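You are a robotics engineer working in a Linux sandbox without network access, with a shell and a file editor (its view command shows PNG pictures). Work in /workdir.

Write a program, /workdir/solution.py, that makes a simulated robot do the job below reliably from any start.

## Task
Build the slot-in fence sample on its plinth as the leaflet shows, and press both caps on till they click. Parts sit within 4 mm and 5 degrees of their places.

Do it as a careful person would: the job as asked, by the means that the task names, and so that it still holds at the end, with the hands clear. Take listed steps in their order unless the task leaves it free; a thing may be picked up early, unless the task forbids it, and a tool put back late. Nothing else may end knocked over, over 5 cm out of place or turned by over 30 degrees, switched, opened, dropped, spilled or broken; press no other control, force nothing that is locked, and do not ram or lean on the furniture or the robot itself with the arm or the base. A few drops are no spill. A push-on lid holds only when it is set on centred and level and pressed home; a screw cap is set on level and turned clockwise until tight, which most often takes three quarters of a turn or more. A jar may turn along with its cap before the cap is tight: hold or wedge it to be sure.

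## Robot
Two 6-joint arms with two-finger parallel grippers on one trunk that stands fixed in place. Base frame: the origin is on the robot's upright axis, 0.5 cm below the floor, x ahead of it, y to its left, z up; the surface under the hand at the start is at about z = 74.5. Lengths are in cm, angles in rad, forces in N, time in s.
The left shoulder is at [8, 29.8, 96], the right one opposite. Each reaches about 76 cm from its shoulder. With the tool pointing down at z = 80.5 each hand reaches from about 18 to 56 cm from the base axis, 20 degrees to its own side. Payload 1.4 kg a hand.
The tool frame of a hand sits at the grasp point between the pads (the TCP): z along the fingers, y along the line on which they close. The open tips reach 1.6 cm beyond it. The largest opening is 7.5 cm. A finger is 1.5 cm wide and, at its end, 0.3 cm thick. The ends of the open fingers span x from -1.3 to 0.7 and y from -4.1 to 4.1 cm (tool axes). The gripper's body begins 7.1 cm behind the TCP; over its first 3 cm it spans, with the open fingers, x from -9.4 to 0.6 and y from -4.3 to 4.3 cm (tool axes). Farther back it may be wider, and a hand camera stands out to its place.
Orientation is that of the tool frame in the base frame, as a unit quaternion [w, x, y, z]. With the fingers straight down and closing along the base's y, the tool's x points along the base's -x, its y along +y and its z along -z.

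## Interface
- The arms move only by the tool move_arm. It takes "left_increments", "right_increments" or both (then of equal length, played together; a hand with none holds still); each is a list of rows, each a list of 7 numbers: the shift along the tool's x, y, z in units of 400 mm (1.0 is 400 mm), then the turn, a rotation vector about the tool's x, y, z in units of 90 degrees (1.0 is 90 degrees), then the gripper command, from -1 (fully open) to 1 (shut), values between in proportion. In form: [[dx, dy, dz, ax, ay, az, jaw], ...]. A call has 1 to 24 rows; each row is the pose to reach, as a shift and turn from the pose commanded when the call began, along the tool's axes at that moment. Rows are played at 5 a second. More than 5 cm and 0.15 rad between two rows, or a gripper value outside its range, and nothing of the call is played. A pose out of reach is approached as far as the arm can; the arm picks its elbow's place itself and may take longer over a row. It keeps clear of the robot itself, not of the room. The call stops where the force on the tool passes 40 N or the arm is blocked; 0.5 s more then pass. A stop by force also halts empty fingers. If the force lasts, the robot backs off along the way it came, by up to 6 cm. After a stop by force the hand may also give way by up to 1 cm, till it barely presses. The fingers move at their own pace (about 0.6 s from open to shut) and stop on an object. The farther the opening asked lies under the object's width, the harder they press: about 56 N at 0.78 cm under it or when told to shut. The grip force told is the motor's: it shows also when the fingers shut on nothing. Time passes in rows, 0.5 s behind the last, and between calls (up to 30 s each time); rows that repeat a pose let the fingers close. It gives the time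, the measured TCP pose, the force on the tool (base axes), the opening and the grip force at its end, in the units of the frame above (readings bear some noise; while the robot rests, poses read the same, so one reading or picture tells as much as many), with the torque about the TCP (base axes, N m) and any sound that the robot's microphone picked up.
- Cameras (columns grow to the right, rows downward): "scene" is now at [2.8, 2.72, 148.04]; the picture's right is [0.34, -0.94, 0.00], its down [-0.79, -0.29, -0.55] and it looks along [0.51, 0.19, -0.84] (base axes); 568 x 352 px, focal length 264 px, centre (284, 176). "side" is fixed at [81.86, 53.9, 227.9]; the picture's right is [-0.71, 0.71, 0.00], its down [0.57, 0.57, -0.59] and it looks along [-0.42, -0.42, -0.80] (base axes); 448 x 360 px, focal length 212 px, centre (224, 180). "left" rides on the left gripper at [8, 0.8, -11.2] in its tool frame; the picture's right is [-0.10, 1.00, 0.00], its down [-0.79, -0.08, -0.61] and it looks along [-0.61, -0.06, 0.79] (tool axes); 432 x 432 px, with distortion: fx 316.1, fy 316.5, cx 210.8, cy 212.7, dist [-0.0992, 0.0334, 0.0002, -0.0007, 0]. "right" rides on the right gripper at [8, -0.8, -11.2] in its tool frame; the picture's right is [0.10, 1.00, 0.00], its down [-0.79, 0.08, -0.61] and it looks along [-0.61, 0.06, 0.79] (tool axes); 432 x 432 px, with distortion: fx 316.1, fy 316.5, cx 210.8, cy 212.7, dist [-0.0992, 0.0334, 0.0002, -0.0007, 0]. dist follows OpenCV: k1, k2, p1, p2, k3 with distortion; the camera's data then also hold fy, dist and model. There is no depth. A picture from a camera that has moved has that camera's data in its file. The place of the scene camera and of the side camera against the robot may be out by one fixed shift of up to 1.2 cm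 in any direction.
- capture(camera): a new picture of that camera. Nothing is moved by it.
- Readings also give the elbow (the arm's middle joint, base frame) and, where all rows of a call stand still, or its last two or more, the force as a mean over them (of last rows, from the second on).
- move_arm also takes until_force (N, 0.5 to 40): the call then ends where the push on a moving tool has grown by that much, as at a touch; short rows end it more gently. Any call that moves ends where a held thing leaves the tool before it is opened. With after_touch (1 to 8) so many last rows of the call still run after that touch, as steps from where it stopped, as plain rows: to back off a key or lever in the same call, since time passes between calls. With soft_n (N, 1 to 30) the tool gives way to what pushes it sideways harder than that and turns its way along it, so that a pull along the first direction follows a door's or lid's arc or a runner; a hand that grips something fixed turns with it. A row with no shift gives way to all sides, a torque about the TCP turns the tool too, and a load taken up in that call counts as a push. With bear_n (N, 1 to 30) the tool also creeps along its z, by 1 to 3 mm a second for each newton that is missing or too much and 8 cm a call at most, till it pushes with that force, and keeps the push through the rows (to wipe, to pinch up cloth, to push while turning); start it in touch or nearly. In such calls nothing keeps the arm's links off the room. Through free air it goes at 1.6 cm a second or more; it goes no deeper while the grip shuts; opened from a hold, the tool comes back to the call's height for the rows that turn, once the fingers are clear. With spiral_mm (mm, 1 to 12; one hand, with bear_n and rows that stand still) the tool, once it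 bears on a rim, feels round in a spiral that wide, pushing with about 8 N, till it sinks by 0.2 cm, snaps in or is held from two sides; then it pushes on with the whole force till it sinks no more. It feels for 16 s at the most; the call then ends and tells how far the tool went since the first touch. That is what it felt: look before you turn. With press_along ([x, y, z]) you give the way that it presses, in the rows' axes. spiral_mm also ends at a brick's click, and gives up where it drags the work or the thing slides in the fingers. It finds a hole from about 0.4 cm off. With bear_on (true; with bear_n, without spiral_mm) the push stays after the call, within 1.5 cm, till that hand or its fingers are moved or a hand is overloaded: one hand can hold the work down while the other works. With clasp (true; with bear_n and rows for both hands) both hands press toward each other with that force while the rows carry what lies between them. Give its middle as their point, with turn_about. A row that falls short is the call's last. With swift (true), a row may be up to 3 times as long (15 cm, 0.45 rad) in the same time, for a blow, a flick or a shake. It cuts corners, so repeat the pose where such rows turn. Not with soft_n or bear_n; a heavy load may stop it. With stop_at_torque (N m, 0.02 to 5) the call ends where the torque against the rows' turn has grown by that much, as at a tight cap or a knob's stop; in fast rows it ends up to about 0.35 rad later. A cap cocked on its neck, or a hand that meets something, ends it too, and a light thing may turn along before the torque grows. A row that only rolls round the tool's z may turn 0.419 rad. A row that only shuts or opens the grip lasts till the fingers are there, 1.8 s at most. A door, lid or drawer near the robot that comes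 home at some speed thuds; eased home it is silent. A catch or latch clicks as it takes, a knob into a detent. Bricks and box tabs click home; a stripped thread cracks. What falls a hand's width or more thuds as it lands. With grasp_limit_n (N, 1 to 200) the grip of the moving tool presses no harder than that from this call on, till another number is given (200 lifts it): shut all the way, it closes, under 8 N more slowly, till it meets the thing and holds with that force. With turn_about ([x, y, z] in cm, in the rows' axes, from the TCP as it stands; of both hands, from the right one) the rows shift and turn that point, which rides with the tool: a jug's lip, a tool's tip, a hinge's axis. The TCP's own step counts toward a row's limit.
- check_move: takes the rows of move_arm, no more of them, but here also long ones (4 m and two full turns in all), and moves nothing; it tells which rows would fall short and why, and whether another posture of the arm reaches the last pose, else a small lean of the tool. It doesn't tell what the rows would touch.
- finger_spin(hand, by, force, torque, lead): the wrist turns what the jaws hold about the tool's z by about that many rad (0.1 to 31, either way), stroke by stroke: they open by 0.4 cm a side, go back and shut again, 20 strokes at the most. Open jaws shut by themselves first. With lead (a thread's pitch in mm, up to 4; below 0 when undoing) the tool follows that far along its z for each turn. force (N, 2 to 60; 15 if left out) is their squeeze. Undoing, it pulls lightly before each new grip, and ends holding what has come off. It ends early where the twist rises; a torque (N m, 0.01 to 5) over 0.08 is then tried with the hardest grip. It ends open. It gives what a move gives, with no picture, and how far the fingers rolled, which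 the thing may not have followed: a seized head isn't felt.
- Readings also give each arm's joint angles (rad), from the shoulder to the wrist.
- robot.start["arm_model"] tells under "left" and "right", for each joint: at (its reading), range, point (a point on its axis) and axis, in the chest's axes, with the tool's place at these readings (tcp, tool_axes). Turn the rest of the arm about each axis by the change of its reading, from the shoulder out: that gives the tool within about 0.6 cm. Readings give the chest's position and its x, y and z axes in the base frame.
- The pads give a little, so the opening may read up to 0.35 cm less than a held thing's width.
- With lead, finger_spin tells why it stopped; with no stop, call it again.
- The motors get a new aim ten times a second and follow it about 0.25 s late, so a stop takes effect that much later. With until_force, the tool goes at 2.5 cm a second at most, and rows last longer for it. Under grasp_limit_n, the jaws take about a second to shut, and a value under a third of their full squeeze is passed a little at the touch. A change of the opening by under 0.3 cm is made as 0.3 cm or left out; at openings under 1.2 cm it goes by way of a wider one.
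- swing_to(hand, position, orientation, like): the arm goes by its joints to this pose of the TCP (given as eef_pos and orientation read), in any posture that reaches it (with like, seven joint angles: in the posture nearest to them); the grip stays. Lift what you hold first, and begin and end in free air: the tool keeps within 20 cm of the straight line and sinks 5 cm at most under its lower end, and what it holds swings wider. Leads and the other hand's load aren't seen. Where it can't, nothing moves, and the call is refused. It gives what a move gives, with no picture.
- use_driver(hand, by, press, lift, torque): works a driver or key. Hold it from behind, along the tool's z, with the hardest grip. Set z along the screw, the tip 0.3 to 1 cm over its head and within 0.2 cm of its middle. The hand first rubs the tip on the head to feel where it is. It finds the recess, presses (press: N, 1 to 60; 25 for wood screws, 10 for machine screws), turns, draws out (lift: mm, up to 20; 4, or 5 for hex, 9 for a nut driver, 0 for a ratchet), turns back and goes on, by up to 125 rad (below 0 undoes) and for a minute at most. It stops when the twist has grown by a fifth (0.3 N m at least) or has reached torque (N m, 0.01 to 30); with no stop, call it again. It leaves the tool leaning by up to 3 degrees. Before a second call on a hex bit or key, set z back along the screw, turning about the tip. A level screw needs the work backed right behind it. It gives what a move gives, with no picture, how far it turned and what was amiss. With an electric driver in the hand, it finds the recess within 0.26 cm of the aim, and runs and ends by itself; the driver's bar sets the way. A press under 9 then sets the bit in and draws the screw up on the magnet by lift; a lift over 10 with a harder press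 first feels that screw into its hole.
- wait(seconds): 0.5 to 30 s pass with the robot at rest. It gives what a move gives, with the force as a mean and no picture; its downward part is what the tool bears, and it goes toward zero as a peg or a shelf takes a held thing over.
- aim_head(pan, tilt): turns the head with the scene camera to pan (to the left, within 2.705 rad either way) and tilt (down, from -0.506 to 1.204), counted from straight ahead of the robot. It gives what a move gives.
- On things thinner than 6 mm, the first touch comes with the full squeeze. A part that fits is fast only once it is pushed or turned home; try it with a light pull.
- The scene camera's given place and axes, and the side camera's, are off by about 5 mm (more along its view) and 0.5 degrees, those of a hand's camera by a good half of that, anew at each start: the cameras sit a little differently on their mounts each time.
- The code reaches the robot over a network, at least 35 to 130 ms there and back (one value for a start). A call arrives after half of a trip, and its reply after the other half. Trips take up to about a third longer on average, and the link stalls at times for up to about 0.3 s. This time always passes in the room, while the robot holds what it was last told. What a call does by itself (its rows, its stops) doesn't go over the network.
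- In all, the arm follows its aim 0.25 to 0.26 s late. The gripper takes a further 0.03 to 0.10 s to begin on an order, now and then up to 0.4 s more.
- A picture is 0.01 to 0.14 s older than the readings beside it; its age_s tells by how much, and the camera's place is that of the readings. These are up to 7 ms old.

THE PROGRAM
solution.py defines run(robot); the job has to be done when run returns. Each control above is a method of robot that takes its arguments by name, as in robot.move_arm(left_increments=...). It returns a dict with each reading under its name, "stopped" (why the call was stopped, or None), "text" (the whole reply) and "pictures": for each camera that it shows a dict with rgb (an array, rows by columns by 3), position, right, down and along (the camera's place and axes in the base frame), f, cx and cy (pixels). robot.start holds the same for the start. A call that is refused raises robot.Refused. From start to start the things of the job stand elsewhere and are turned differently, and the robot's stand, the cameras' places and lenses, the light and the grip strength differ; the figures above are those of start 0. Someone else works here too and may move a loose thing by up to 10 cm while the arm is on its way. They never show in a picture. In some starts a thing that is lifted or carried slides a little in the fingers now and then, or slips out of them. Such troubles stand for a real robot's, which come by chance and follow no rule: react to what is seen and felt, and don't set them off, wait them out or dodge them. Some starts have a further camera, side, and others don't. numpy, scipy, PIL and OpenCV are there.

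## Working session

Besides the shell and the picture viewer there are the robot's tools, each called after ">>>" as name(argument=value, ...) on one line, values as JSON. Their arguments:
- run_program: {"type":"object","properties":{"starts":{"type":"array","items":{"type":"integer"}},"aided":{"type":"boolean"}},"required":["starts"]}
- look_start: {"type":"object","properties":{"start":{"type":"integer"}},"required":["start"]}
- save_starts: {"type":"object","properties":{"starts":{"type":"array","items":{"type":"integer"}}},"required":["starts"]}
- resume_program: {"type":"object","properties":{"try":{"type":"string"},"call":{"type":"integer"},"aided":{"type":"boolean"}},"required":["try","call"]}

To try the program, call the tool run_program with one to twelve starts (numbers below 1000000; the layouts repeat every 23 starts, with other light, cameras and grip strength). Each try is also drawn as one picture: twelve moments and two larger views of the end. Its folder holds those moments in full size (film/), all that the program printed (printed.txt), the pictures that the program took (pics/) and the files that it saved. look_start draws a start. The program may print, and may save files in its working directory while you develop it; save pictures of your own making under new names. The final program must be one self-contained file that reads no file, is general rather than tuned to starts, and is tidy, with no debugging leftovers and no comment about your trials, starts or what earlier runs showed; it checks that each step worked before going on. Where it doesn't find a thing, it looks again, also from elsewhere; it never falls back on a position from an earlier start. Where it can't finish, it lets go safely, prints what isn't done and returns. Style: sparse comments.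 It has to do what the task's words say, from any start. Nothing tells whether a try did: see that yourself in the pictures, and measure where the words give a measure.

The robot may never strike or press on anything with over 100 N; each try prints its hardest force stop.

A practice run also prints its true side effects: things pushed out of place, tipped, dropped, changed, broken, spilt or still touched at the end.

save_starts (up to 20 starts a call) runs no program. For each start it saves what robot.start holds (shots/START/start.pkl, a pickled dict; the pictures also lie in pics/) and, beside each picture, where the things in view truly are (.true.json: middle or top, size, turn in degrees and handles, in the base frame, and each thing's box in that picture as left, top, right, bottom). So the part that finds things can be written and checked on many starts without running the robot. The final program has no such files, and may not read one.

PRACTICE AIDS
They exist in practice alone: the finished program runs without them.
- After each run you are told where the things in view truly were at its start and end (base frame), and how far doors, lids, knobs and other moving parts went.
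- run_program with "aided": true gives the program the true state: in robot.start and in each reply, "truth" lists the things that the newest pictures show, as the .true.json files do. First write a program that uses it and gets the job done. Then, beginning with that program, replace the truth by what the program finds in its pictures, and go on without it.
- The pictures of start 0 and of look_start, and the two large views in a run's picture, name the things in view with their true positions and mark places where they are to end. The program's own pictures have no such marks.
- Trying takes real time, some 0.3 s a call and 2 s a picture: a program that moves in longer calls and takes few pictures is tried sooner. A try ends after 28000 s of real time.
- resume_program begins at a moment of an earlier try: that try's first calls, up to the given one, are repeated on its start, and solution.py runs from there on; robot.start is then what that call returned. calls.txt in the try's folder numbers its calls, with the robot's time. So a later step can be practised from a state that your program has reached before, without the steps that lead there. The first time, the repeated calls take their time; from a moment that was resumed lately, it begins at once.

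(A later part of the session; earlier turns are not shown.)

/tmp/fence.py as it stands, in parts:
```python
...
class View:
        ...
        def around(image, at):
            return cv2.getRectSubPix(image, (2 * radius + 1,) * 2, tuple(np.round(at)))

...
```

>>> run_program(starts=[200,201])

```text
start 200: the program ran to its end; ended at 1118 s after 513 calls; force stops 0; side effects: none; picture: runs/040_start200/film.png
truly, at the start (base frame, cm): fence plinth middle [58.5, 7.9, 76.4], turned -85.0 degrees; grooved post middle [73.3, 33.1, 85.2], turned -114.0 degrees; grooved post middle [70.0, -21.2, 85.2], turned -54.0 degrees; fence rail middle [47.9, 41.9, 74.5], turned -87.0 degrees; larch slat middle [31.5, -12.7, 75.1], turned -82.0 degrees; larch slat middle [36.1, 40.2, 75.1], turned -55.0 degrees; larch slat middle [54.7, -22.2, 75.1], turned -87.0 degrees; teal slat middle [55.1, 42.4, 75.1], turned -81.0 degrees; larch slat middle [64.2, 40.9, 75.1], turned -98.0 degrees; fence rail middle [48.0, -21.9, 74.5], turned -85.0 degrees; pyramid cap middle [39.9, 15.1, 74.7], turned -126.0 degrees; pyramid cap middle [42.3, 5.0, 74.7], turned -87.0 degrees
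truly, at the end (base frame, cm): fence plinth middle [58.5, 7.9, 76.4], turned -85.0 degrees; grooved post middle [57.5, 19.1, 87.9], turned -85.0 degrees; grooved post middle [59.5, -3.4, 87.9], turned -86.0 degrees; fence rail middle [58.5, 7.8, 97.5], turned 95.0 degrees; larch slat middle [58.5, 7.9, 82.8], turned -85.0 degrees; larch slat middle [58.5, 7.8, 85.8], turned -85.0 degrees; larch slat middle [58.5, 7.9, 88.9], turned -85.0 degrees; teal slat middle [58.5, 7.8, 92.0], turned 95.0 degrees; larch slat middle [58.5, 7.8, 95.0], turned 95.0 degrees; fence rail middle [58.5, 7.9, 80.3], turned -85.0 degrees; pyramid cap middle [57.5, 19.1, 99.9], turned -175.0 degrees; pyramid cap middle [59.5, -3.4, 99.9], turned -177.0 degrees
The fence is built and both caps have clicked.

start 201: the program ran to its end; ended at 1219 s after 586 calls; force stops 0; side effects: none; picture: runs/040_start201/film.png
truly, at the start (base frame, cm): fence plinth middle [60.8, 7.6, 76.7], turned -91.0 degrees; grooved post middle [68.2, 38.1, 85.2], turned -113.0 degrees; grooved post middle [61.3, -17.3, 85.2], turned -103.0 degrees; fence rail middle [49.7, 38.0, 74.9], turned -82.0 degrees; larch slat middle [43.8, -10.9, 75.5], turned -87.0 degrees; larch slat middle [40.2, 42.6, 75.5], turned -108.0 degrees; larch slat middle [49.9, -11.8, 75.5], turned -88.0 degrees; teal slat middle [55.5, 40.9, 75.5], turned -91.0 degrees; larch slat middle [60.7, 35.7, 75.5], turned -94.0 degrees; fence rail middle [37.8, -12.5, 74.9], turned -93.0 degrees; pyramid cap middle [43.0, 20.2, 75.1], turned -60.0 degrees; pyramid cap middle [49.4, 12.6, 75.1], turned -85.0 degrees
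truly, at the end (base frame, cm): fence plinth middle [60.8, 7.6, 76.7], turned -91.0 degrees; grooved post middle [61.0, 18.4, 87.8], turned -91.0 degrees; grooved post middle [60.4, -3.2, 87.8], turned -91.0 degrees; fence rail middle [60.7, 7.5, 97.0], turned -91.0 degrees; larch slat middle [60.7, 7.6, 82.9], turned -91.0 degrees; larch slat middle [60.7, 7.5, 88.7], turned 89.0 degrees; larch slat middle [60.7, 7.6, 85.8], turned -91.0 degrees; teal slat middle [60.7, 7.5, 91.7], turned 89.0 degrees; larch slat middle [60.7, 7.5, 94.6], turned 89.0 degrees; fence rail middle [60.7, 7.6, 80.5], turned -92.0 degrees; pyramid cap middle [60.4, -3.2, 99.3], turned -91.0 degrees; pyramid cap middle [61.0, 18.4, 99.3], turned 0.0 degrees
The fence is built and both caps have clicked.
```

View /workdir/runs/040_start200/film.png

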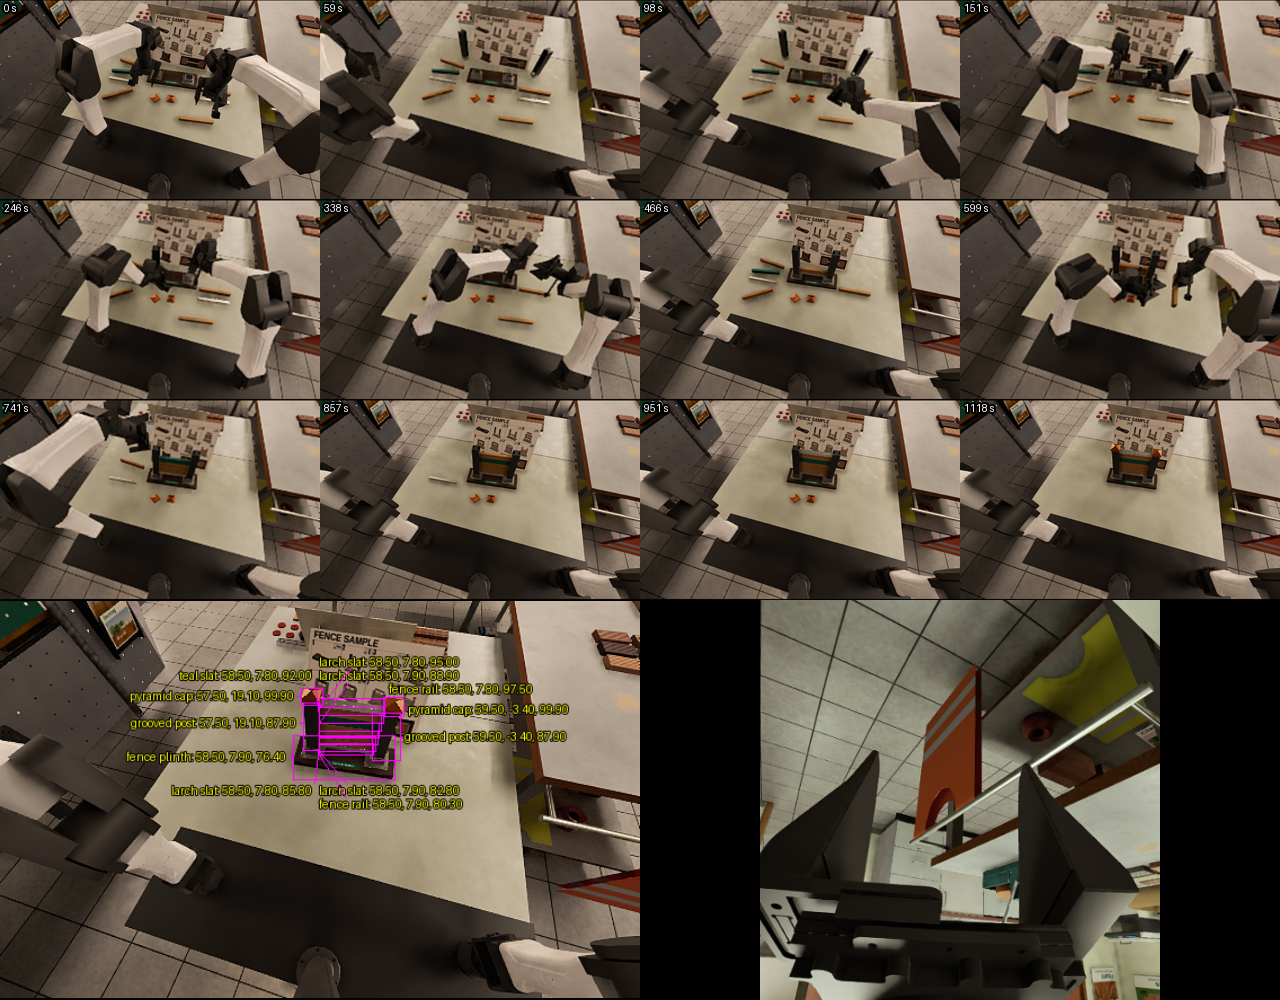

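```bash
cd /workdir && ls runs/040_start200 runs/040_start200/film; cat runs/040_start200/printed.txt; mkdir -p old/v040 && cp src/*.py solution.py old/v040/; md5sum solution.py
```

```text
runs/040_start200:
calls.txt
film
film.png
pics
printed.txt
solution.py

runs/040_start200/film:
00_0s.png
01_59s.png
02_98s.png
03_151s.png
04_246s.png
05_338s.png
06_466s.png
07_599s.png
08_741s.png
09_857s.png
10_951s.png
11_1118s.png
The fence is built and both caps have clicked.
d8d4b4b184d77bd242a4b373f5ac80ff  solution.py
```

>>> run_program(starts=[202,203,204,205,206,207,208,209,210,211,212,213])

```text
start 202: the program ran to its end; ended at 1119 s after 516 calls; force stops 0; side effects: none; picture: runs/041_start202/film.png
truly, at the start (base frame, cm): fence plinth middle [54.1, 16.9, 76.7], turned -83.0 degrees; grooved post middle [65.8, 46.4, 84.6], turned -98.0 degrees; grooved post middle [65.9, -6.7, 84.6], turned -101.0 degrees; fence rail middle [41.5, 44.3, 74.9], turned -89.0 degrees; larch slat middle [41.8, -17.9, 75.5], turned -109.0 degrees; larch slat middle [24.5, 39.3, 75.5], turned -98.0 degrees; larch slat middle [58.2, -13.7, 75.5], turned -75.0 degrees; teal slat middle [48.0, 45.4, 75.5], turned -74.0 degrees; larch slat middle [58.6, 49.4, 75.5], turned -76.0 degrees; fence rail middle [51.7, -18.7, 74.9], turned -78.0 degrees; pyramid cap middle [38.9, 26.0, 75.1], turned -87.0 degrees; pyramid cap middle [44.0, 8.7, 75.1], turned -58.0 degrees
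truly, at the end (base frame, cm): fence plinth middle [54.2, 16.8, 76.7], turned -82.0 degrees; grooved post middle [52.8, 26.9, 87.1], turned -82.0 degrees; grooved post middle [55.6, 6.7, 87.1], turned -82.0 degrees; fence rail middle [54.2, 16.9, 95.7], turned 98.0 degrees; larch slat middle [54.2, 16.9, 85.2], turned -82.0 degrees; larch slat middle [54.2, 16.7, 82.4], turned -82.0 degrees; larch slat middle [54.2, 16.8, 88.0], turned 98.0 degrees; teal slat middle [54.2, 16.8, 90.7], turned -82.0 degrees; larch slat middle [54.2, 16.9, 93.5], turned 98.0 degrees; fence rail middle [54.2, 16.7, 80.2], turned -82.0 degrees; pyramid cap middle [52.8, 26.9, 97.9], turned -83.0 degrees; pyramid cap middle [55.6, 6.7, 97.9], turned -82.0 degrees
The fence is built and both caps have clicked.

start 203: the program ran to its end; ended at 1124 s after 490 calls; force stops 0; side effects: none; picture: runs/041_start203/film.png
truly, at the start (base frame, cm): fence plinth middle [50.8, 25.0, 76.3], turned -70.0 degrees; grooved post middle [58.4, 53.1, 84.9], turned -73.0 degrees; grooved post middle [61.6, 2.1, 84.9], turned -64.0 degrees; fence rail middle [33.5, 52.0, 74.4], turned -78.0 degrees; larch slat middle [35.7, -6.5, 75.0], turned -67.0 degrees; larch slat middle [27.1, 48.0, 75.0], turned -78.0 degrees; larch slat middle [44.5, -9.7, 75.0], turned -74.0 degrees; teal slat middle [39.5, 53.2, 75.0], turned -69.0 degrees; larch slat middle [45.0, 57.4, 75.0], turned -75.0 degrees; fence rail middle [51.6, -11.5, 74.4], turned -82.0 degrees; pyramid cap middle [35.4, 26.5, 74.6], turned -98.0 degrees; pyramid cap middle [41.8, 12.6, 74.6], turned -61.0 degrees
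truly, at the end (base frame, cm): fence plinth middle [50.8, 25.0, 76.3], turned -70.0 degrees; grooved post middle [47.1, 35.4, 87.6], turned -71.0 degrees; grooved post middle [54.6, 14.6, 87.6], turned -70.0 degrees; fence rail middle [50.8, 25.1, 97.0], turned 110.0 degrees; larch slat middle [50.8, 25.0, 82.5], turned -70.0 degrees; larch slat middle [50.8, 25.0, 88.5], turned -70.0 degrees; larch slat middle [50.8, 25.0, 85.5], turned -70.0 degrees; teal slat middle [50.8, 25.0, 91.6], turned -70.0 degrees; larch slat middle [50.8, 25.1, 94.6], turned 110.0 degrees; fence rail middle [50.8, 24.9, 80.1], turned -70.0 degrees; pyramid cap middle [47.1, 35.4, 99.3], turned -160.0 degrees; pyramid cap middle [54.6, 14.6, 99.3], turned -70.0 degrees
The fence is built and both caps have clicked.

start 204: the program ran to its end; ended at 1197 s after 548 calls; force stops 0; side effects: none; picture: runs/041_start204/film.png
truly, at the start (base frame, cm): fence plinth middle [53.2, 24.0, 76.1], turned -81.0 degrees; grooved post middle [57.3, 47.8, 84.6], turned -83.0 degrees; grooved post middle [70.9, 3.1, 84.6], turned -79.0 degrees; fence rail middle [27.2, 48.2, 74.3], turned -87.0 degrees; larch slat middle [38.1, -6.7, 74.9], turned -96.0 degrees; larch slat middle [32.5, 50.1, 74.9], turned -78.0 degrees; larch slat middle [63.0, -8.5, 74.9], turned -89.0 degrees; teal slat middle [44.7, 56.4, 74.9], turned -79.0 degrees; larch slat middle [49.0, 56.6, 74.9], turned -76.0 degrees; fence rail middle [52.9, -7.1, 74.3], turned -74.0 degrees; pyramid cap middle [34.3, 26.0, 74.5], turned -82.0 degrees; pyramid cap middle [36.9, 16.9, 74.5], turned -73.0 degrees; fence sample leaflet middle [76.0, 34.7, 87.1], turned -76.0 degrees
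truly, at the end (base frame, cm): fence plinth middle [53.2, 24.1, 76.1], turned -81.0 degrees; grooved post middle [51.4, 34.8, 87.3], turned -81.0 degrees; grooved post middle [55.0, 13.3, 87.3], turned -81.0 degrees; fence rail middle [53.2, 24.0, 79.9], turned 99.0 degrees; larch slat middle [53.2, 24.0, 82.3], turned -80.0 degrees; larch slat middle [53.2, 24.0, 85.3], turned 100.0 degrees; larch slat middle [53.2, 24.1, 88.2], turned -80.0 degrees; teal slat middle [53.2, 24.1, 91.2], turned 100.0 degrees; larch slat middle [53.2, 24.1, 94.1], turned -80.0 degrees; fence rail middle [53.2, 24.2, 96.5], turned -81.0 degrees; pyramid cap middle [51.4, 34.8, 98.8], turned 9.0 degrees; pyramid cap middle [55.0, 13.3, 98.8], turned 9.0 degrees
The fence is built and both caps have clicked.

start 205: the program ran to its end; ended at 1144 s after 516 calls; force stops 0; side effects: none; picture: runs/041_start205/film.png
truly, at the start (base frame, cm): fence plinth middle [53.1, 16.0, 75.6], turned -89.0 degrees; grooved post middle [64.2, 42.6, 83.7], turned -60.0 degrees; grooved post middle [72.5, -11.8, 83.7], turned -70.0 degrees; fence rail middle [45.3, 48.6, 73.9], turned -91.0 degrees; larch slat middle [35.8, -11.6, 74.5], turned -94.0 degrees; larch slat middle [36.3, 44.8, 74.5], turned -116.0 degrees; larch slat middle [60.9, -16.4, 74.5], turned -49.0 degrees; teal slat middle [53.1, 45.8, 74.5], turned -84.0 degrees; larch slat middle [57.9, 47.0, 74.5], turned -86.0 degrees; fence rail middle [48.0, -21.2, 73.9], turned -91.0 degrees; pyramid cap middle [37.9, 18.9, 74.1], turned -89.0 degrees; pyramid cap middle [42.1, 6.0, 74.1], turned -112.0 degrees
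truly, at the end (base frame, cm): fence plinth middle [53.1, 16.0, 75.6], turned -89.0 degrees; grooved post middle [52.8, 26.3, 86.2], turned -88.0 degrees; grooved post middle [53.3, 5.7, 86.2], turned -89.0 degrees; fence rail middle [53.1, 16.1, 95.0], turned 91.0 degrees; larch slat middle [53.1, 15.9, 81.5], turned -88.0 degrees; larch slat middle [53.1, 15.9, 84.3], turned 92.0 degrees; larch slat middle [53.1, 16.0, 87.1], turned -88.0 degrees; teal slat middle [53.1, 16.0, 89.9], turned 92.0 degrees; larch slat middle [53.1, 16.0, 92.7], turned 91.0 degrees; fence rail middle [53.1, 15.9, 79.3], turned -89.0 degrees; pyramid cap middle [52.8, 26.3, 97.2], turned -88.0 degrees; pyramid cap middle [53.3, 5.7, 97.2], turned -88.0 degrees
The fence is built and both caps have clicked.

start 206: the program ran to its end; ended at 1186 s after 523 calls; force stops 0; side effects: none; picture: runs/041_start206/film.png
truly, at the start (base frame, cm): fence plinth middle [57.2, 12.8, 77.3], turned -83.0 degrees; grooved post middle [72.0, 40.4, 86.2], turned -64.0 degrees; grooved post middle [64.2, -20.1, 86.2], turned -59.0 degrees; fence rail middle [54.2, 43.6, 75.4], turned -81.0 degrees; larch slat middle [44.8, -25.2, 76.0], turned -97.0 degrees; larch slat middle [33.3, 39.2, 76.0], turned -79.0 degrees; larch slat middle [54.0, -21.9, 76.0], turned -105.0 degrees; teal slat middle [64.3, 44.1, 76.0], turned -86.0 degrees; larch slat middle [59.7, 42.8, 76.0], turned -90.0 degrees; fence rail middle [38.3, -15.5, 75.4], turned -94.0 degrees; pyramid cap middle [43.1, 15.9, 75.6], turned -89.0 degrees; pyramid cap middle [41.1, 7.7, 75.6], turned -54.0 degrees
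truly, at the end (base frame, cm): fence plinth middle [57.2, 12.8, 77.3], turned -83.0 degrees; grooved post middle [55.7, 24.1, 89.0], turned -83.0 degrees; grooved post middle [58.6, 1.4, 89.0], turned -83.0 degrees; fence rail middle [57.1, 12.8, 98.7], turned 97.0 degrees; larch slat middle [57.1, 12.7, 86.9], turned -83.0 degrees; larch slat middle [57.1, 12.6, 83.8], turned 97.0 degrees; larch slat middle [57.1, 12.7, 90.0], turned -83.0 degrees; teal slat middle [57.1, 12.8, 93.1], turned 97.0 degrees; larch slat middle [57.1, 12.8, 96.2], turned 97.0 degrees; fence rail middle [57.2, 12.6, 81.3], turned -83.0 degrees; pyramid cap middle [55.7, 24.1, 101.1], turned -83.0 degrees; pyramid cap middle [58.6, 1.4, 101.1], turned -82.0 degrees
The fence is built and both caps have clicked.

start 207: the program ran to its end; ended at 1144 s after 511 calls; force stops 0; side effects: none; picture: runs/041_start207/film.png
truly, at the start (base frame, cm): fence plinth middle [53.3, 24.2, 77.2], turned -76.0 degrees; grooved post middle [53.1, 55.9, 85.7], turned -74.0 degrees; grooved post middle [61.6, -1.1, 85.7], turned -93.0 degrees; fence rail middle [35.7, 51.8, 75.4], turned -75.0 degrees; larch slat middle [38.4, -7.5, 76.0], turned -94.0 degrees; larch slat middle [21.1, 42.3, 76.0], turned -49.0 degrees; larch slat middle [57.0, -5.5, 76.0], turned -76.0 degrees; teal slat middle [41.3, 51.5, 76.0], turned -85.0 degrees; larch slat middle [45.7, 58.6, 76.0], turned -79.0 degrees; fence rail middle [51.9, -10.5, 75.4], turned -83.0 degrees; pyramid cap middle [36.6, 24.5, 75.6], turned -101.0 degrees; pyramid cap middle [41.7, 14.3, 75.6], turned -83.0 degrees; fence sample leaflet middle [70.4, 33.5, 86.8], turned -73.0 degrees
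truly, at the end (base frame, cm): fence plinth middle [53.3, 24.2, 77.2], turned -76.0 degrees; grooved post middle [50.7, 34.7, 88.4], turned -76.0 degrees; grooved post middle [55.9, 13.6, 88.4], turned -76.0 degrees; fence rail middle [53.3, 24.1, 97.6], turned 104.0 degrees; larch slat middle [53.3, 24.1, 83.4], turned -76.0 degrees; larch slat middle [53.3, 24.1, 86.3], turned -76.0 degrees; larch slat middle [53.3, 24.1, 89.3], turned -76.0 degrees; teal slat middle [53.3, 24.1, 92.2], turned -76.0 degrees; larch slat middle [53.3, 24.1, 95.2], turned 104.0 degrees; fence rail middle [53.3, 24.1, 81.0], turned -76.0 degrees; pyramid cap middle [50.7, 34.7, 99.9], turned 13.0 degrees; pyramid cap middle [55.9, 13.6, 99.9], turned -76.0 degrees
The fence is built and both caps have clicked.

start 208: the program ran to its end; ended at 1111 s after 492 calls; force stops 0; side effects: none; picture: runs/041_start208/film.png
truly, at the start (base frame, cm): fence plinth middle [55.8, 17.4, 76.3], turned -68.0 degrees; grooved post middle [68.7, 45.1, 84.7], turned -69.0 degrees; grooved post middle [63.3, -4.2, 84.7], turned -60.0 degrees; fence rail middle [41.0, 45.5, 74.5], turned -81.0 degrees; larch slat middle [38.3, -5.9, 75.1], turned -109.0 degrees; larch slat middle [34.3, 43.2, 75.1], turned -84.0 degrees; larch slat middle [56.8, -15.0, 75.1], turned -78.0 degrees; teal slat middle [47.1, 50.4, 75.1], turned -93.0 degrees; larch slat middle [56.4, 46.6, 75.1], turned -91.0 degrees; fence rail middle [51.6, -16.2, 74.5], turned -87.0 degrees; pyramid cap middle [37.5, 16.3, 74.7], turned -83.0 degrees; pyramid cap middle [40.8, 8.1, 74.7], turned -98.0 degrees
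truly, at the end (base frame, cm): fence plinth middle [55.8, 17.4, 76.3], turned -68.0 degrees; grooved post middle [51.7, 27.3, 87.3], turned -68.0 degrees; grooved post middle [59.8, 7.5, 87.3], turned -68.0 degrees; fence rail middle [55.8, 17.4, 96.4], turned 112.0 degrees; larch slat middle [55.8, 17.4, 82.4], turned -68.0 degrees; larch slat middle [55.8, 17.3, 85.3], turned -68.0 degrees; larch slat middle [55.8, 17.5, 88.2], turned 112.0 degrees; teal slat middle [55.7, 17.5, 91.1], turned 112.0 degrees; larch slat middle [55.8, 17.4, 94.0], turned 112.0 degrees; fence rail middle [55.8, 17.3, 80.0], turned -68.0 degrees; pyramid cap middle [51.7, 27.3, 98.6], turned -68.0 degrees; pyramid cap middle [59.8, 7.5, 98.6], turned -157.0 degrees
The fence is built and both caps have clicked.

start 209: the program ran to its end; ended at 1263 s after 539 calls; force stops 0; side effects: none; picture: runs/041_start209/film.png
truly, at the start (base frame, cm): fence plinth middle [54.1, 25.4, 76.3], turned -78.0 degrees; grooved post middle [56.6, 54.6, 84.8], turned -96.0 degrees; grooved post middle [74.5, 4.8, 84.8], turned -57.0 degrees; fence rail middle [28.1, 37.1, 74.5], turned -70.0 degrees; larch slat middle [49.2, -1.4, 75.1], turned -72.0 degrees; larch slat middle [35.0, 53.6, 75.1], turned -74.0 degrees; larch slat middle [58.4, -7.8, 75.1], turned -71.0 degrees; teal slat middle [44.3, 55.6, 75.1], turned -76.0 degrees; larch slat middle [48.3, 57.7, 75.1], turned -71.0 degrees; fence rail middle [38.1, -4.7, 74.5], turned -91.0 degrees; pyramid cap middle [41.6, 32.3, 74.7], turned -92.0 degrees; pyramid cap middle [37.1, 21.4, 74.7], turned -75.0 degrees; fence sample leaflet middle [74.7, 32.2, 86.0], turned -81.0 degrees
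truly, at the end (base frame, cm): fence plinth middle [54.1, 25.5, 76.3], turned -77.0 degrees; grooved post middle [51.7, 36.0, 87.4], turned -77.0 degrees; grooved post middle [56.5, 14.9, 87.4], turned -77.0 degrees; fence rail middle [54.1, 25.5, 96.6], turned -77.0 degrees; larch slat middle [54.1, 25.5, 82.5], turned -77.0 degrees; larch slat middle [54.1, 25.5, 88.4], turned 103.0 degrees; larch slat middle [54.1, 25.5, 85.4], turned -77.0 degrees; teal slat middle [54.1, 25.5, 91.3], turned 103.0 degrees; larch slat middle [54.1, 25.5, 94.3], turned 103.0 degrees; fence rail middle [54.1, 25.4, 80.1], turned -77.0 degrees; pyramid cap middle [51.7, 36.0, 98.9], turned -78.0 degrees; pyramid cap middle [56.5, 14.9, 98.9], turned 13.0 degrees
The fence is built and both caps have clicked.

start 210: the program ran to its end; ended at 1218 s after 524 calls; force stops 0; side effects: none; picture: runs/041_start210/film.png
truly, at the start (base frame, cm): fence plinth middle [56.4, 16.2, 76.5], turned -78.0 degrees; grooved post middle [62.2, 40.4, 85.5], turned -122.0 degrees; grooved post middle [62.3, -7.2, 85.5], turned -80.0 degrees; fence rail middle [45.0, 47.5, 74.5], turned -86.0 degrees; larch slat middle [40.6, -7.4, 75.2], turned -52.0 degrees; larch slat middle [27.4, 31.5, 75.2], turned -120.0 degrees; larch slat middle [57.5, -15.5, 75.2], turned -85.0 degrees; teal slat middle [50.3, 48.8, 75.2], turned -80.0 degrees; larch slat middle [55.9, 47.4, 75.2], turned -84.0 degrees; fence rail middle [50.8, -18.2, 74.5], turned -84.0 degrees; pyramid cap middle [42.5, 22.7, 74.7], turned -100.0 degrees; pyramid cap middle [43.7, 7.6, 74.7], turned -74.0 degrees
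truly, at the end (base frame, cm): fence plinth middle [56.4, 16.2, 76.5], turned -78.0 degrees; grooved post middle [53.8, 27.5, 88.4], turned -78.0 degrees; grooved post middle [58.8, 4.9, 88.4], turned -77.0 degrees; fence rail middle [56.3, 16.2, 98.2], turned 103.0 degrees; larch slat middle [56.3, 16.1, 83.0], turned -77.0 degrees; larch slat middle [56.3, 16.1, 86.2], turned -77.0 degrees; larch slat middle [56.3, 16.2, 89.4], turned -77.0 degrees; teal slat middle [56.3, 16.1, 92.5], turned 103.0 degrees; larch slat middle [56.3, 16.1, 95.7], turned -77.0 degrees; fence rail middle [56.3, 16.2, 80.5], turned 103.0 degrees; pyramid cap middle [53.8, 27.5, 100.6], turned -78.0 degrees; pyramid cap middle [58.8, 4.9, 100.6], turned -168.0 degrees
The fence is built and both caps have clicked.

start 211: the program ran to its end; ended at 1173 s after 530 calls; force stops 0; side effects: none; picture: runs/041_start211/film.png
truly, at the start (base frame, cm): fence plinth middle [53.9, 22.6, 76.1], turned -76.0 degrees; grooved post middle [57.9, 46.8, 84.6], turned -98.0 degrees; grooved post middle [67.1, -6.1, 84.6], turned -68.0 degrees; fence rail middle [40.7, 53.8, 74.3], turned -76.0 degrees; larch slat middle [38.4, -1.7, 74.9], turned -113.0 degrees; larch slat middle [26.3, 43.4, 74.9], turned -115.0 degrees; larch slat middle [59.7, -11.3, 74.9], turned -82.0 degrees; teal slat middle [45.9, 54.4, 74.9], turned -85.0 degrees; larch slat middle [51.1, 53.2, 74.9], turned -79.0 degrees; fence rail middle [52.4, -8.1, 74.3], turned -74.0 degrees; pyramid cap middle [39.9, 33.1, 74.5], turned -102.0 degrees; pyramid cap middle [43.0, 15.1, 74.5], turned -43.0 degrees
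truly, at the end (base frame, cm): fence plinth middle [57.9, 18.1, 76.1], turned -77.0 degrees; grooved post middle [55.3, 28.6, 87.2], turned -77.0 degrees; grooved post middle [60.3, 7.6, 87.2], turned -77.0 degrees; fence rail middle [57.8, 18.3, 96.4], turned 103.0 degrees; larch slat middle [57.8, 18.1, 82.2], turned -76.0 degrees; larch slat middle [57.8, 18.1, 85.2], turned -76.0 degrees; larch slat middle [57.8, 18.2, 88.1], turned -76.0 degrees; teal slat middle [57.8, 18.2, 91.1], turned 104.0 degrees; larch slat middle [57.8, 18.2, 94.0], turned 104.0 degrees; fence rail middle [57.8, 18.1, 79.9], turned -77.0 degrees; pyramid cap middle [55.3, 28.6, 98.6], turned -167.0 degrees; pyramid cap middle [60.3, 7.6, 98.6], turned -77.0 degrees
The fence is built and both caps have clicked.

start 212: the program ran to its end; ended at 1135 s after 511 calls; force stops 0; side effects: none; picture: runs/041_start212/film.png
truly, at the start (base frame, cm): fence plinth middle [56.5, 16.0, 77.5], turned -93.0 degrees; grooved post middle [61.6, 46.2, 86.2], turned -97.0 degrees; grooved post middle [63.1, -7.2, 86.2], turned -51.0 degrees; fence rail middle [44.2, 48.2, 75.7], turned -96.0 degrees; larch slat middle [44.8, -5.8, 76.3], turned -83.0 degrees; larch slat middle [31.5, 33.6, 76.3], turned -74.0 degrees; larch slat middle [56.9, -17.5, 76.3], turned -83.0 degrees; teal slat middle [49.8, 51.7, 76.3], turned -82.0 degrees; larch slat middle [55.0, 50.6, 76.3], turned -81.0 degrees; fence rail middle [50.4, -16.6, 75.7], turned -80.0 degrees; pyramid cap middle [41.5, 26.0, 75.9], turned -64.0 degrees; pyramid cap middle [40.1, 17.0, 75.9], turned -105.0 degrees
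truly, at the end (base frame, cm): fence plinth middle [56.5, 16.0, 77.5], turned -93.0 degrees; grooved post middle [57.1, 27.1, 88.9], turned -93.0 degrees; grooved post middle [55.9, 4.9, 88.9], turned -93.0 degrees; fence rail middle [56.5, 15.9, 98.4], turned 87.0 degrees; larch slat middle [56.4, 15.9, 83.8], turned -93.0 degrees; larch slat middle [56.5, 15.9, 86.9], turned -93.0 degrees; larch slat middle [56.5, 15.9, 89.9], turned -93.0 degrees; teal slat middle [56.5, 15.9, 92.9], turned 87.0 degrees; larch slat middle [56.5, 15.9, 95.9], turned 87.0 degrees; fence rail middle [56.5, 15.9, 81.4], turned -93.0 degrees; pyramid cap middle [57.1, 27.1, 100.7], turned -93.0 degrees; pyramid cap middle [55.9, 4.9, 100.7], turned -92.0 degrees
The fence is built and both caps have clicked.

start 213: the program ran to its end; ended at 1112 s after 500 calls; force stops 0; side effects: none; picture: runs/041_start213/film.png
truly, at the start (base frame, cm): fence plinth middle [59.6, 3.9, 77.0], turned -97.0 degrees; grooved post middle [69.4, 34.1, 86.3], turned -124.0 degrees; grooved post middle [57.7, -25.9, 86.3], turned -94.0 degrees; fence rail middle [51.4, 34.7, 75.0], turned -97.0 degrees; larch slat middle [45.0, -16.0, 75.6], turned -96.0 degrees; larch slat middle [34.7, 29.5, 75.6], turned -96.0 degrees; larch slat middle [50.9, -29.4, 75.6], turned -98.0 degrees; teal slat middle [58.2, 35.5, 75.6], turned -97.0 degrees; larch slat middle [62.3, 35.7, 75.6], turned -95.0 degrees; fence rail middle [36.4, -23.6, 75.0], turned -93.0 degrees; pyramid cap middle [45.2, 8.4, 75.2], turned -78.0 degrees; pyramid cap middle [39.9, 0.0, 75.2], turned -103.0 degrees
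truly, at the end (base frame, cm): fence plinth middle [59.6, 3.9, 77.0], turned -97.0 degrees; grooved post middle [60.9, 15.8, 89.2], turned -97.0 degrees; grooved post middle [58.2, -7.9, 89.2], turned -96.0 degrees; fence rail middle [59.5, 3.8, 99.3], turned -96.0 degrees; larch slat middle [59.5, 3.8, 87.0], turned -96.0 degrees; larch slat middle [59.5, 3.8, 83.7], turned 83.0 degrees; larch slat middle [59.5, 4.0, 90.2], turned -96.0 degrees; teal slat middle [59.5, 3.8, 93.4], turned 84.0 degrees; larch slat middle [59.5, 3.8, 96.7], turned -96.0 degrees; fence rail middle [59.5, 3.8, 81.1], turned 83.0 degrees; pyramid cap middle [60.9, 15.8, 101.8], turned -7.0 degrees; pyramid cap middle [58.2, -7.9, 101.8], turned -96.0 degrees
The fence is built and both caps have clicked.
```

```bash
cd /workdir && head -12 runs/041_start211/calls.txt | cut -c1-220; ls runs/041_start211/pics | head -30; ls runs/041_start211/pics | wc -l; for d in runs/04[01]_*; do echo $d waits $(grep -c wait $d/calls.txt) $(grep -ci "click" $d/calls.txt) $(grep -ci "thud" $d/calls.txt); done; awk '{print $2,$3}' runs/04[01]_*/calls.txt | sed 's/[0-9.]\+/N/g' | sort | uniq -c | sort -rn | head; grep -n "wait(\|clicks\|thud\|stopped" solution.py
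```

```text
1 0.8 s swing_to
2 4.3 s move_arm
3 5.1 s swing_to
4 9.9 s move_arm
5 10.0 s capture
6 21.5 s move_arm
7 21.6 s capture
8 27.7 s move_arm
9 29.1 s move_arm
10 29.2 s capture
11 35.1 s move_arm
12 36.3 s move_arm
000_left.json
000_left.png
000_right.json
000_right.png
000_scene.json
000_scene.png
000_side.json
000_side.png
006_scene.json
006_scene.png
009_left.json
009_left.png
013_left.json
013_left.png
017_left.json
017_left.png
020_left.json
020_left.png
024_left.json
024_left.png
026_left.json
026_left.png
029_left.json
029_left.png
031_left.json
031_left.png
034_left.json
034_left.png
036_left.json
036_left.png
280
runs/040_start200 waits 0 0 0
runs/040_start201 waits 3 0 0
runs/041_start202 waits 2 0 0
runs/041_start203 waits 0 0 0
runs/041_start204 waits 3 0 0
runs/041_start205 waits 0 0 0
runs/041_start206 waits 1 0 0
runs/041_start207 waits 1 0 0
runs/041_start208 waits 1 0 0
runs/041_start209 waits 2 0 0
runs/041_start210 waits 1 0 0
runs/041_start211 waits 1 0 0
runs/041_start212 waits 1 0 0
runs/041_start213 waits 0 0 0
   7299 N s
1026:        self.clicks = 0
1033:        self.clicks += any(sound in str(reply.get('heard')) for sound in ('snap', 'click'))
1074:            if self.reply['stopped'] or any(hand + ' hand' in key for key in self.reply):
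1076:                raise Trouble(self.reply['stopped'] or f'the {hand} arm fell short')
1584:        body.take(self.robot.wait(seconds=1.5))
1767:            while force < 45 and not body.clicks:
1771:        if not body.clicks:
1840:            if seated and (kind != 'cap' or self.body.clicks):
1842:            if kind == 'cap' and self.body.clicks:
1887:            self.part, self.body.clicks = None, 0
```

View /workdir/runs/041_start211/film.png

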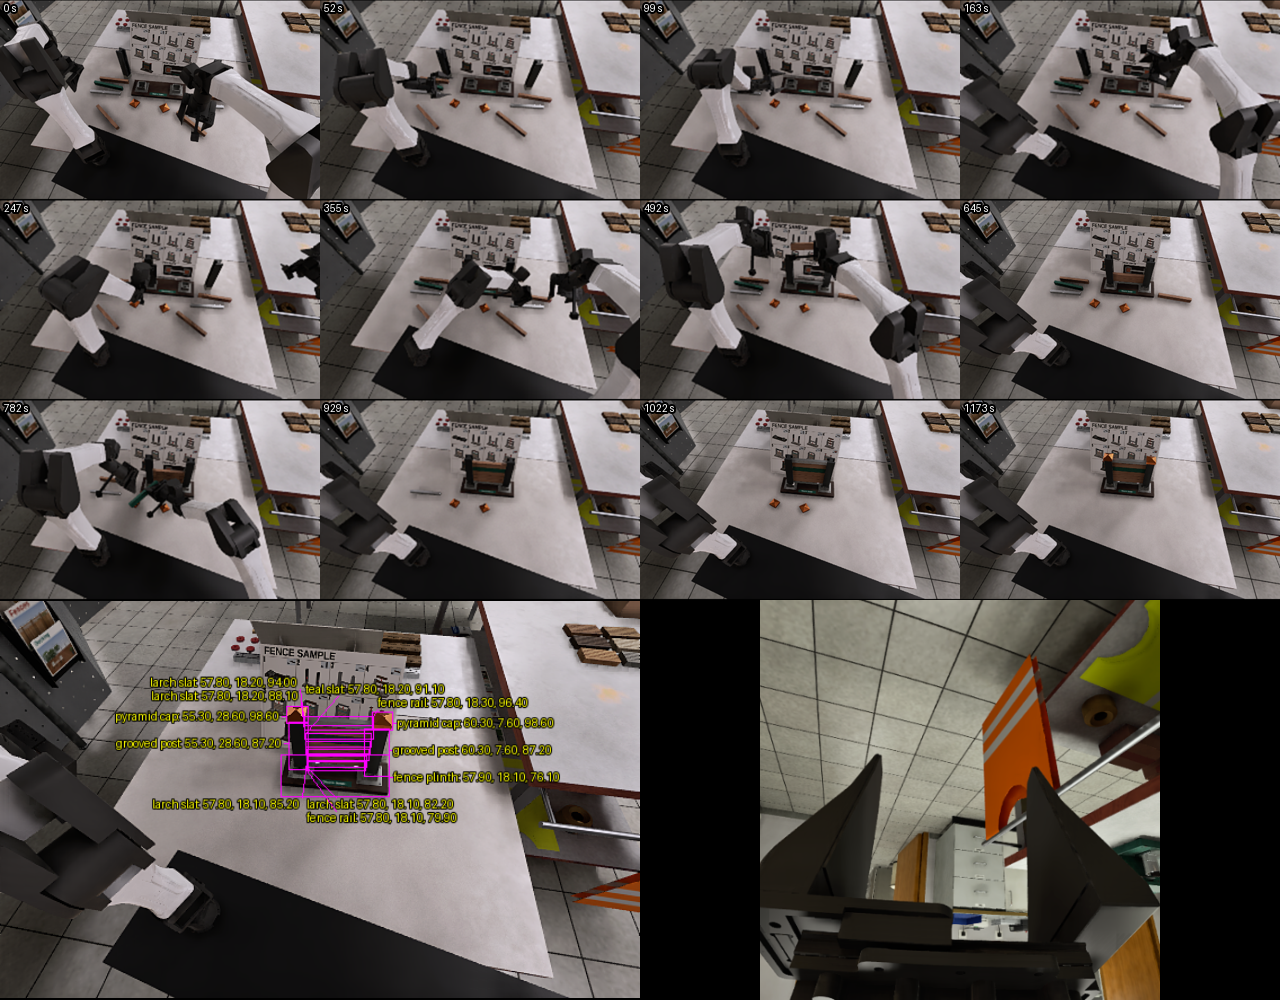

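```bash
cd /workdir && sed -n 1020,1155p solution.py; sed -n 1560,1602p solution.py; for d in runs/04[01]_*; do grep -n wait $d/calls.txt | while IFS=: read n r; do echo ${d#runs/} $r '|' $(sed -n "$((n-7)),$((n+8))p" $d/calls.txt | awk '{printf substr($4,1,1)}'); done; done
```

```text
class Body:
    """Moves the arms to true poses, allowing for their errors and for their soft, sticking joints."""

    def __init__(self, robot, world):
        self.robot, self.world, self.rng, self.lag = robot, world, np.random.default_rng(0), Lag()
        self.clicks = 0
        self.take(robot.start)
        self.aim, self.unsure = dict(world.q), set(SIDE)
        self.jaw, self.way = {hand: -1. for hand in SIDE}, {hand: np.zeros(6) for hand in SIDE}

    def take(self, reply):
        self.reply = reply
        self.clicks += any(sound in str(reply.get('heard')) for sound in ('snap', 'click'))
        for hand in SIDE:
            self.world.moved(hand, np.delete(reply[hand + '_joint angles'], 2))
            self.world.opening[hand] = reply[hand + '_opening']

    def load(self, hand):
        held = self.world.held(hand)
        return held and (held.kind, self.world.local(held)[:3, 3])

    def strain(self, hand, q, push):
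        """How far the joints give when the held part, or else the fingertips, push down with this force."""
        load = self.load(hand)
        return torques(hand, q, [(6, load[1] if load else TIP * UP, -push * UP)]) / STIFFNESS if push else 0.

    def anchor(self, hand):
        """Rows count from the commanded pose, which is not told. Commanding a pose outright makes it known."""
        q = self.world.q[hand] + self.lag.expect(hand, self.world.q[hand], self.way[hand], self.load(hand))
        T = tool_at(hand, q)
        far, turned = gap(T, tool_at(hand, self.aim[hand]))
        if hand not in self.unsure and far < .6 and turned < .022:
            return
        try:
            self.take(self.robot.swing_to(hand=hand, position=T[:3, 3].tolist(), like=np.insert(q, 2, 0).tolist(),
                                          orientation=np.roll(Rotation.from_matrix(T[:3, :3]).as_quat(), 1).tolist()))
        except self.robot.Refused:
            return
        self.aim[hand] = q
        self.unsure.discard(hand)

    def play(self, hand, aims):
        """Commands these postures row by row."""
        aims = in_steps(hand, [self.aim[hand], *aims], 4.8, .14)
        for first in range(0, len(aims), 24):
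            part = aims[first:first + 24]
            D = inv(tool_at(hand, self.aim[hand])) @ tool_at(hand, part)
            rows = np.c_[D[:, :3, 3] / 40, rotvec(D[:, :3, :3]) / QUARTER, np.full(len(D), self.jaw[hand])]
            try:
                self.take(self.robot.move_arm(**{hand + '_increments': rows.tolist()}))
            except self.robot.Refused as refusal:
                raise Trouble(f'a move was refused: {refusal}')
            self.aim[hand] = part[-1]
            if self.reply['stopped'] or any(hand + ' hand' in key for key in self.reply):
                self.aim, self.unsure = dict(self.world.q), set(SIDE)
                raise Trouble(self.reply['stopped'] or f'the {hand} arm fell short')
            if any(self.emptied(either) for either in SIDE):
                raise Trouble('a part has slipped out')

    def emptied(self, hand):
        return self.world.held(hand) and self.world.opening[hand] < 1.

    def follow(self, hand, postures, push=None):
        """Goes through true postures, aiming each joint beyond its goal by its lag. `push`: N downward, in touch."""
        w, load, aims = self.world, self.load(hand), []
        at, way, run = w.posture(hand), self.way[hand], np.zeros(6)
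        for q, force in zip(postures, np.zeros(len(postures)) + (0. if push is None else push)):
            step = np.where(abs(q - at) > .002, q - at, 0)
            run = np.where(step * run < 0, step, run + step)
            way, at = np.where(step, np.sign(step), way), at + step
            error = w.joint_error(hand, q) + w.get((hand, 'backlash')) * np.where(run, way - w.way[hand], 0)
            aims.append(q - error + self.lag.expect(hand, q, way, load) + self.strain(hand, q, force))
        self.way[hand] = way
        self.play(hand, aims + aims[-1:])
        w.way[hand] = np.where(abs(run) > .008, way, w.way[hand])
        if push is None and abs(run).max() > .015:
            self.lag.learn(self.aim[hand] - w.q[hand], .0045, abs(run) > .015, hand, at, way, load)

    def carry(self, hand, postures):
        """Goes through free air and feels whether the held part catches, as a post does that has slid down."""
        held = self.world.held(hand)
        for some in postures[:, None] if held and held.kind == 'post' else [postures]:
            self.follow(hand, some)
            far, turned = gap(self.world.frame(hand), tool_at(hand, some[-1]))
            if held and (far > 1.8 or turned > .07):
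                raise Trouble(f'the {held.kind} has caught on something')

    def straight(self, hand, poses, step):
        poses, path = [self.world.frame(hand), *poses], []
        for A, B in zip(poses, poses[1:]):
            far, turned = gap(A, B)
            path += list(between(A, B, 1 + int(max(far, turned * 16) / step)))
        Q, room = solve(hand, np.array(path))
        if room.min() < -.02:
            raise Trouble('a straight move is out of reach')
        return Q

    def line(self, hand, *poses, step=1.5, push=None):
        postures = self.straight(hand, poses, step)
        self.carry(hand, postures) if push is None else self.follow(hand, postures, push)

    def settle(self, hand, T, push=None):
        """Goes to a pose close by with a fading shake, which leaves each joint in the middle of its friction."""
        w, q, load, still = self.world, self.straight(hand, [T], 9.)[-1], self.load(hand), np.zeros(6)
        rest = self.lag.expect(hand, q, still, load)
        friction = np.maximum(self.lag.expect(hand, q, still + 1, load) - rest, FRICTION / 2)
        aim = q - w.joint_error(hand, q) + rest + self.strain(hand, q, push)
        self.way[hand] = still
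        self.play(hand, [*(aim + SHAKE * friction), aim])
        if push is None:
            self.lag.learn(aim - w.q[hand], .0014, still == 0, hand, q, still, load)

    def travel(self, hand, goal, space, margin):
        """Goes round all that is in the way. False if no way is found."""
        way = space.route(self.world.posture(hand), goal, margin, self.rng)
        if way is None:
            return False
        self.anchor(hand)
        self.lag.forget(hand)
        step = 3. if self.world.held(hand) else 4.
        legs = [in_steps(hand, leg, step, step / 30) for leg in zip(way, way[1:])]
        self.carry(hand, np.concatenate([np.r_[leg, leg[-1:]] for leg in legs]))
        self.anchor(hand)
        return True

    def spread(self, hand, width):
        """Sets the opening for the moves to come."""
        self.jaw[hand] = float(np.clip(1 - 2 * width / FULL_OPEN, -1, 1))

    def grip(self, hand, width):
        self.spread(hand, width)
        self.play(hand, [self.aim[hand]] * 2)
        return self.world.opening[hand]


        free = Space(w, hand, balls=np.r_[laden_balls(w, hand), opened]).clearance(Q[0], 5.)
        upright = abs(R[:, 2, 2]) / 2 if thing.kind in STACK else R[:, 2, 2]
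        score = np.minimum(free, 4) - 2 * cramp(room.min(0)) - 4 * (tilt ** 2).sum(1) + upright - .03 * abs(T[:, 1, 3])
        k = (score - 20 * (Space(w, hand, balls=opened).clearance(Q[0]) < .2)).argmax()
        self.park(OTHER[hand])
        self.go(hand, self.tool_for(thing, shifted(T[k], 4 * UP)), 1.5)
        self.body.line(hand, self.tool_for(thing, T[k]), step=.8, push=1.5)
        w.put_on_table(thing, pose(T[k, :3, 3], R[k]), .8, .1)
        self.let_go(hand)

    def let_go(self, hand, spare=SPARE):
        w, T = self.world, self.world.frame(hand)
        self.body.grip(hand, w.opening[hand] + spare)
        ways = np.array([T @ drawn_back(7), T @ drawn_back(4), shifted(T, 4 * (UP - T[2, 1] * T[:3, 1])), T])
        Q, room = w.reach(hand, ways)
        apart = Space(w, hand, [w.posture(OTHER[hand])], skip=w.things).clearance(Q, 9.)
        self.body.line(hand, next(iter(ways[(room > 0) & (apart >= min(apart[-1], 1.))]), T), step=2.)

    def lose(self, thing):
        thing.on = None

    def recover(self):
        """After a mishap, finds out what the hands still hold, and how, and draws them clear."""
        w, body = self.world, self.body
        body.take(self.robot.wait(seconds=1.5))
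        for hand in SIDE:
            if body.emptied(hand):
                self.lose(w.held(hand))
            body.anchor(hand)
        for hand in SIDE:
            if not w.held(hand) and Space(w, hand, [w.posture(OTHER[hand])]).clearance(w.posture(hand)) < 2:
                self.let_go(hand)
        for thing in [t for t in w.things if t.on in SIDE]:
            w.loosen(thing, HELD_DOUBT, .4)
            eye, T = OTHER[thing.on], w.place(thing)
            side, along = unit(shoulder(eye) - T[:3, 3]) + UP / 2, T[:3, thing.shape.half.argmax()]
            broadside = 1.5 * unit(side - .8 * (side @ along) * along)
            with contextlib.suppress(NoViewpoint):
                self.close_up(eye, thing, broadside).refind(thing, in_full_view=True)
            self.park(eye)
            self.lift_clear(thing.on)


040_start201 81 165.5 s wait | cmmcmmcwsmcmmcmm
040_start201 90 181.3 s wait | mcmmcmmwsmmcmmmm
040_start201 540 1106.0 s wait | mcmmmmmwssmmmmmm
041_start202 191 408.9 s wait | cmmmcmcwmmmcmcmc
041_start202 281 606.2 s wait | mmmsmmcwmmcmcmcm
041_start204 118 243.6 s wait | cmcmmmcwsmcmmmmc
041_start204 383 821.0 s wait | cmmmmmmwssmmscmc
041_start204 398 853.2 s wait | cmcmcmmwsmmmmcmm
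041_start206 492 1108.3 s wait | cmmcmmcwsmmcmmmm
041_start207 116 254.3 s wait | mmcmcmcwmcmcmmmm
041_start208 446 1001.2 s wait | cmcmcmcwmmcmmcmc
041_start209 331 757.2 s wait | mmcmcmcwmcmcmmmc
041_start209 344 794.0 s wait | mmcmcmcwmcmcmmmm
041_start210 158 362.4 s wait | mmcmcmcwmmcmmcmm
041_start211 32 74.4 s wait | mcmcmmcwmcmcmcmc
041_start212 398 862.2 s wait | cmcmmmmwssmcmcmc
```

```bash
cd /workdir && cat > tools/around.py <<'E'
import sys,glob,os,cv2,numpy as np
rows=[]
for a in sys.argv[3:]:
    r,c=a.split(':');c=int(c)
    fs=sorted(glob.glob(f'/workdir/runs/{r}/pics/*.png'))
    n=[int(os.path.basename(f).split('_')[0]) for f in fs]
    calls=[l.split() for l in open(f'/workdir/runs/{r}/calls.txt')]
    k=sum(1 for l in calls[:c] if l[3]=='capture')+sum(1 for x in n if x==0)
    b,af=int(sys.argv[1]),int(sys.argv[2]);row=[]
    for i in range(k-b,k+af):
        im=cv2.imread(fs[min(i,len(fs)-1)])
        if im.shape[1]>im.shape[0]: im=im[:300,140:440]
        im=cv2.resize(im,(216,216),interpolation=cv2.INTER_AREA)
        cv2.putText(im,f'{r[-3:]} {os.path.basename(fs[min(i,len(fs)-1)])[:-4]}',(2,12),0,.45,(0,255,255) if i<k else (0,255,0),1)
        row.append(im)
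    rows.append(np.hstack(row))
cv2.imwrite('/workdir/v/around.png',np.vstack(rows))
E
python tools/around.py 3 4 040_start201:90 040_start201:540 041_start204:383 041_start204:398 041_start212:398
```

```text
(no output)
```

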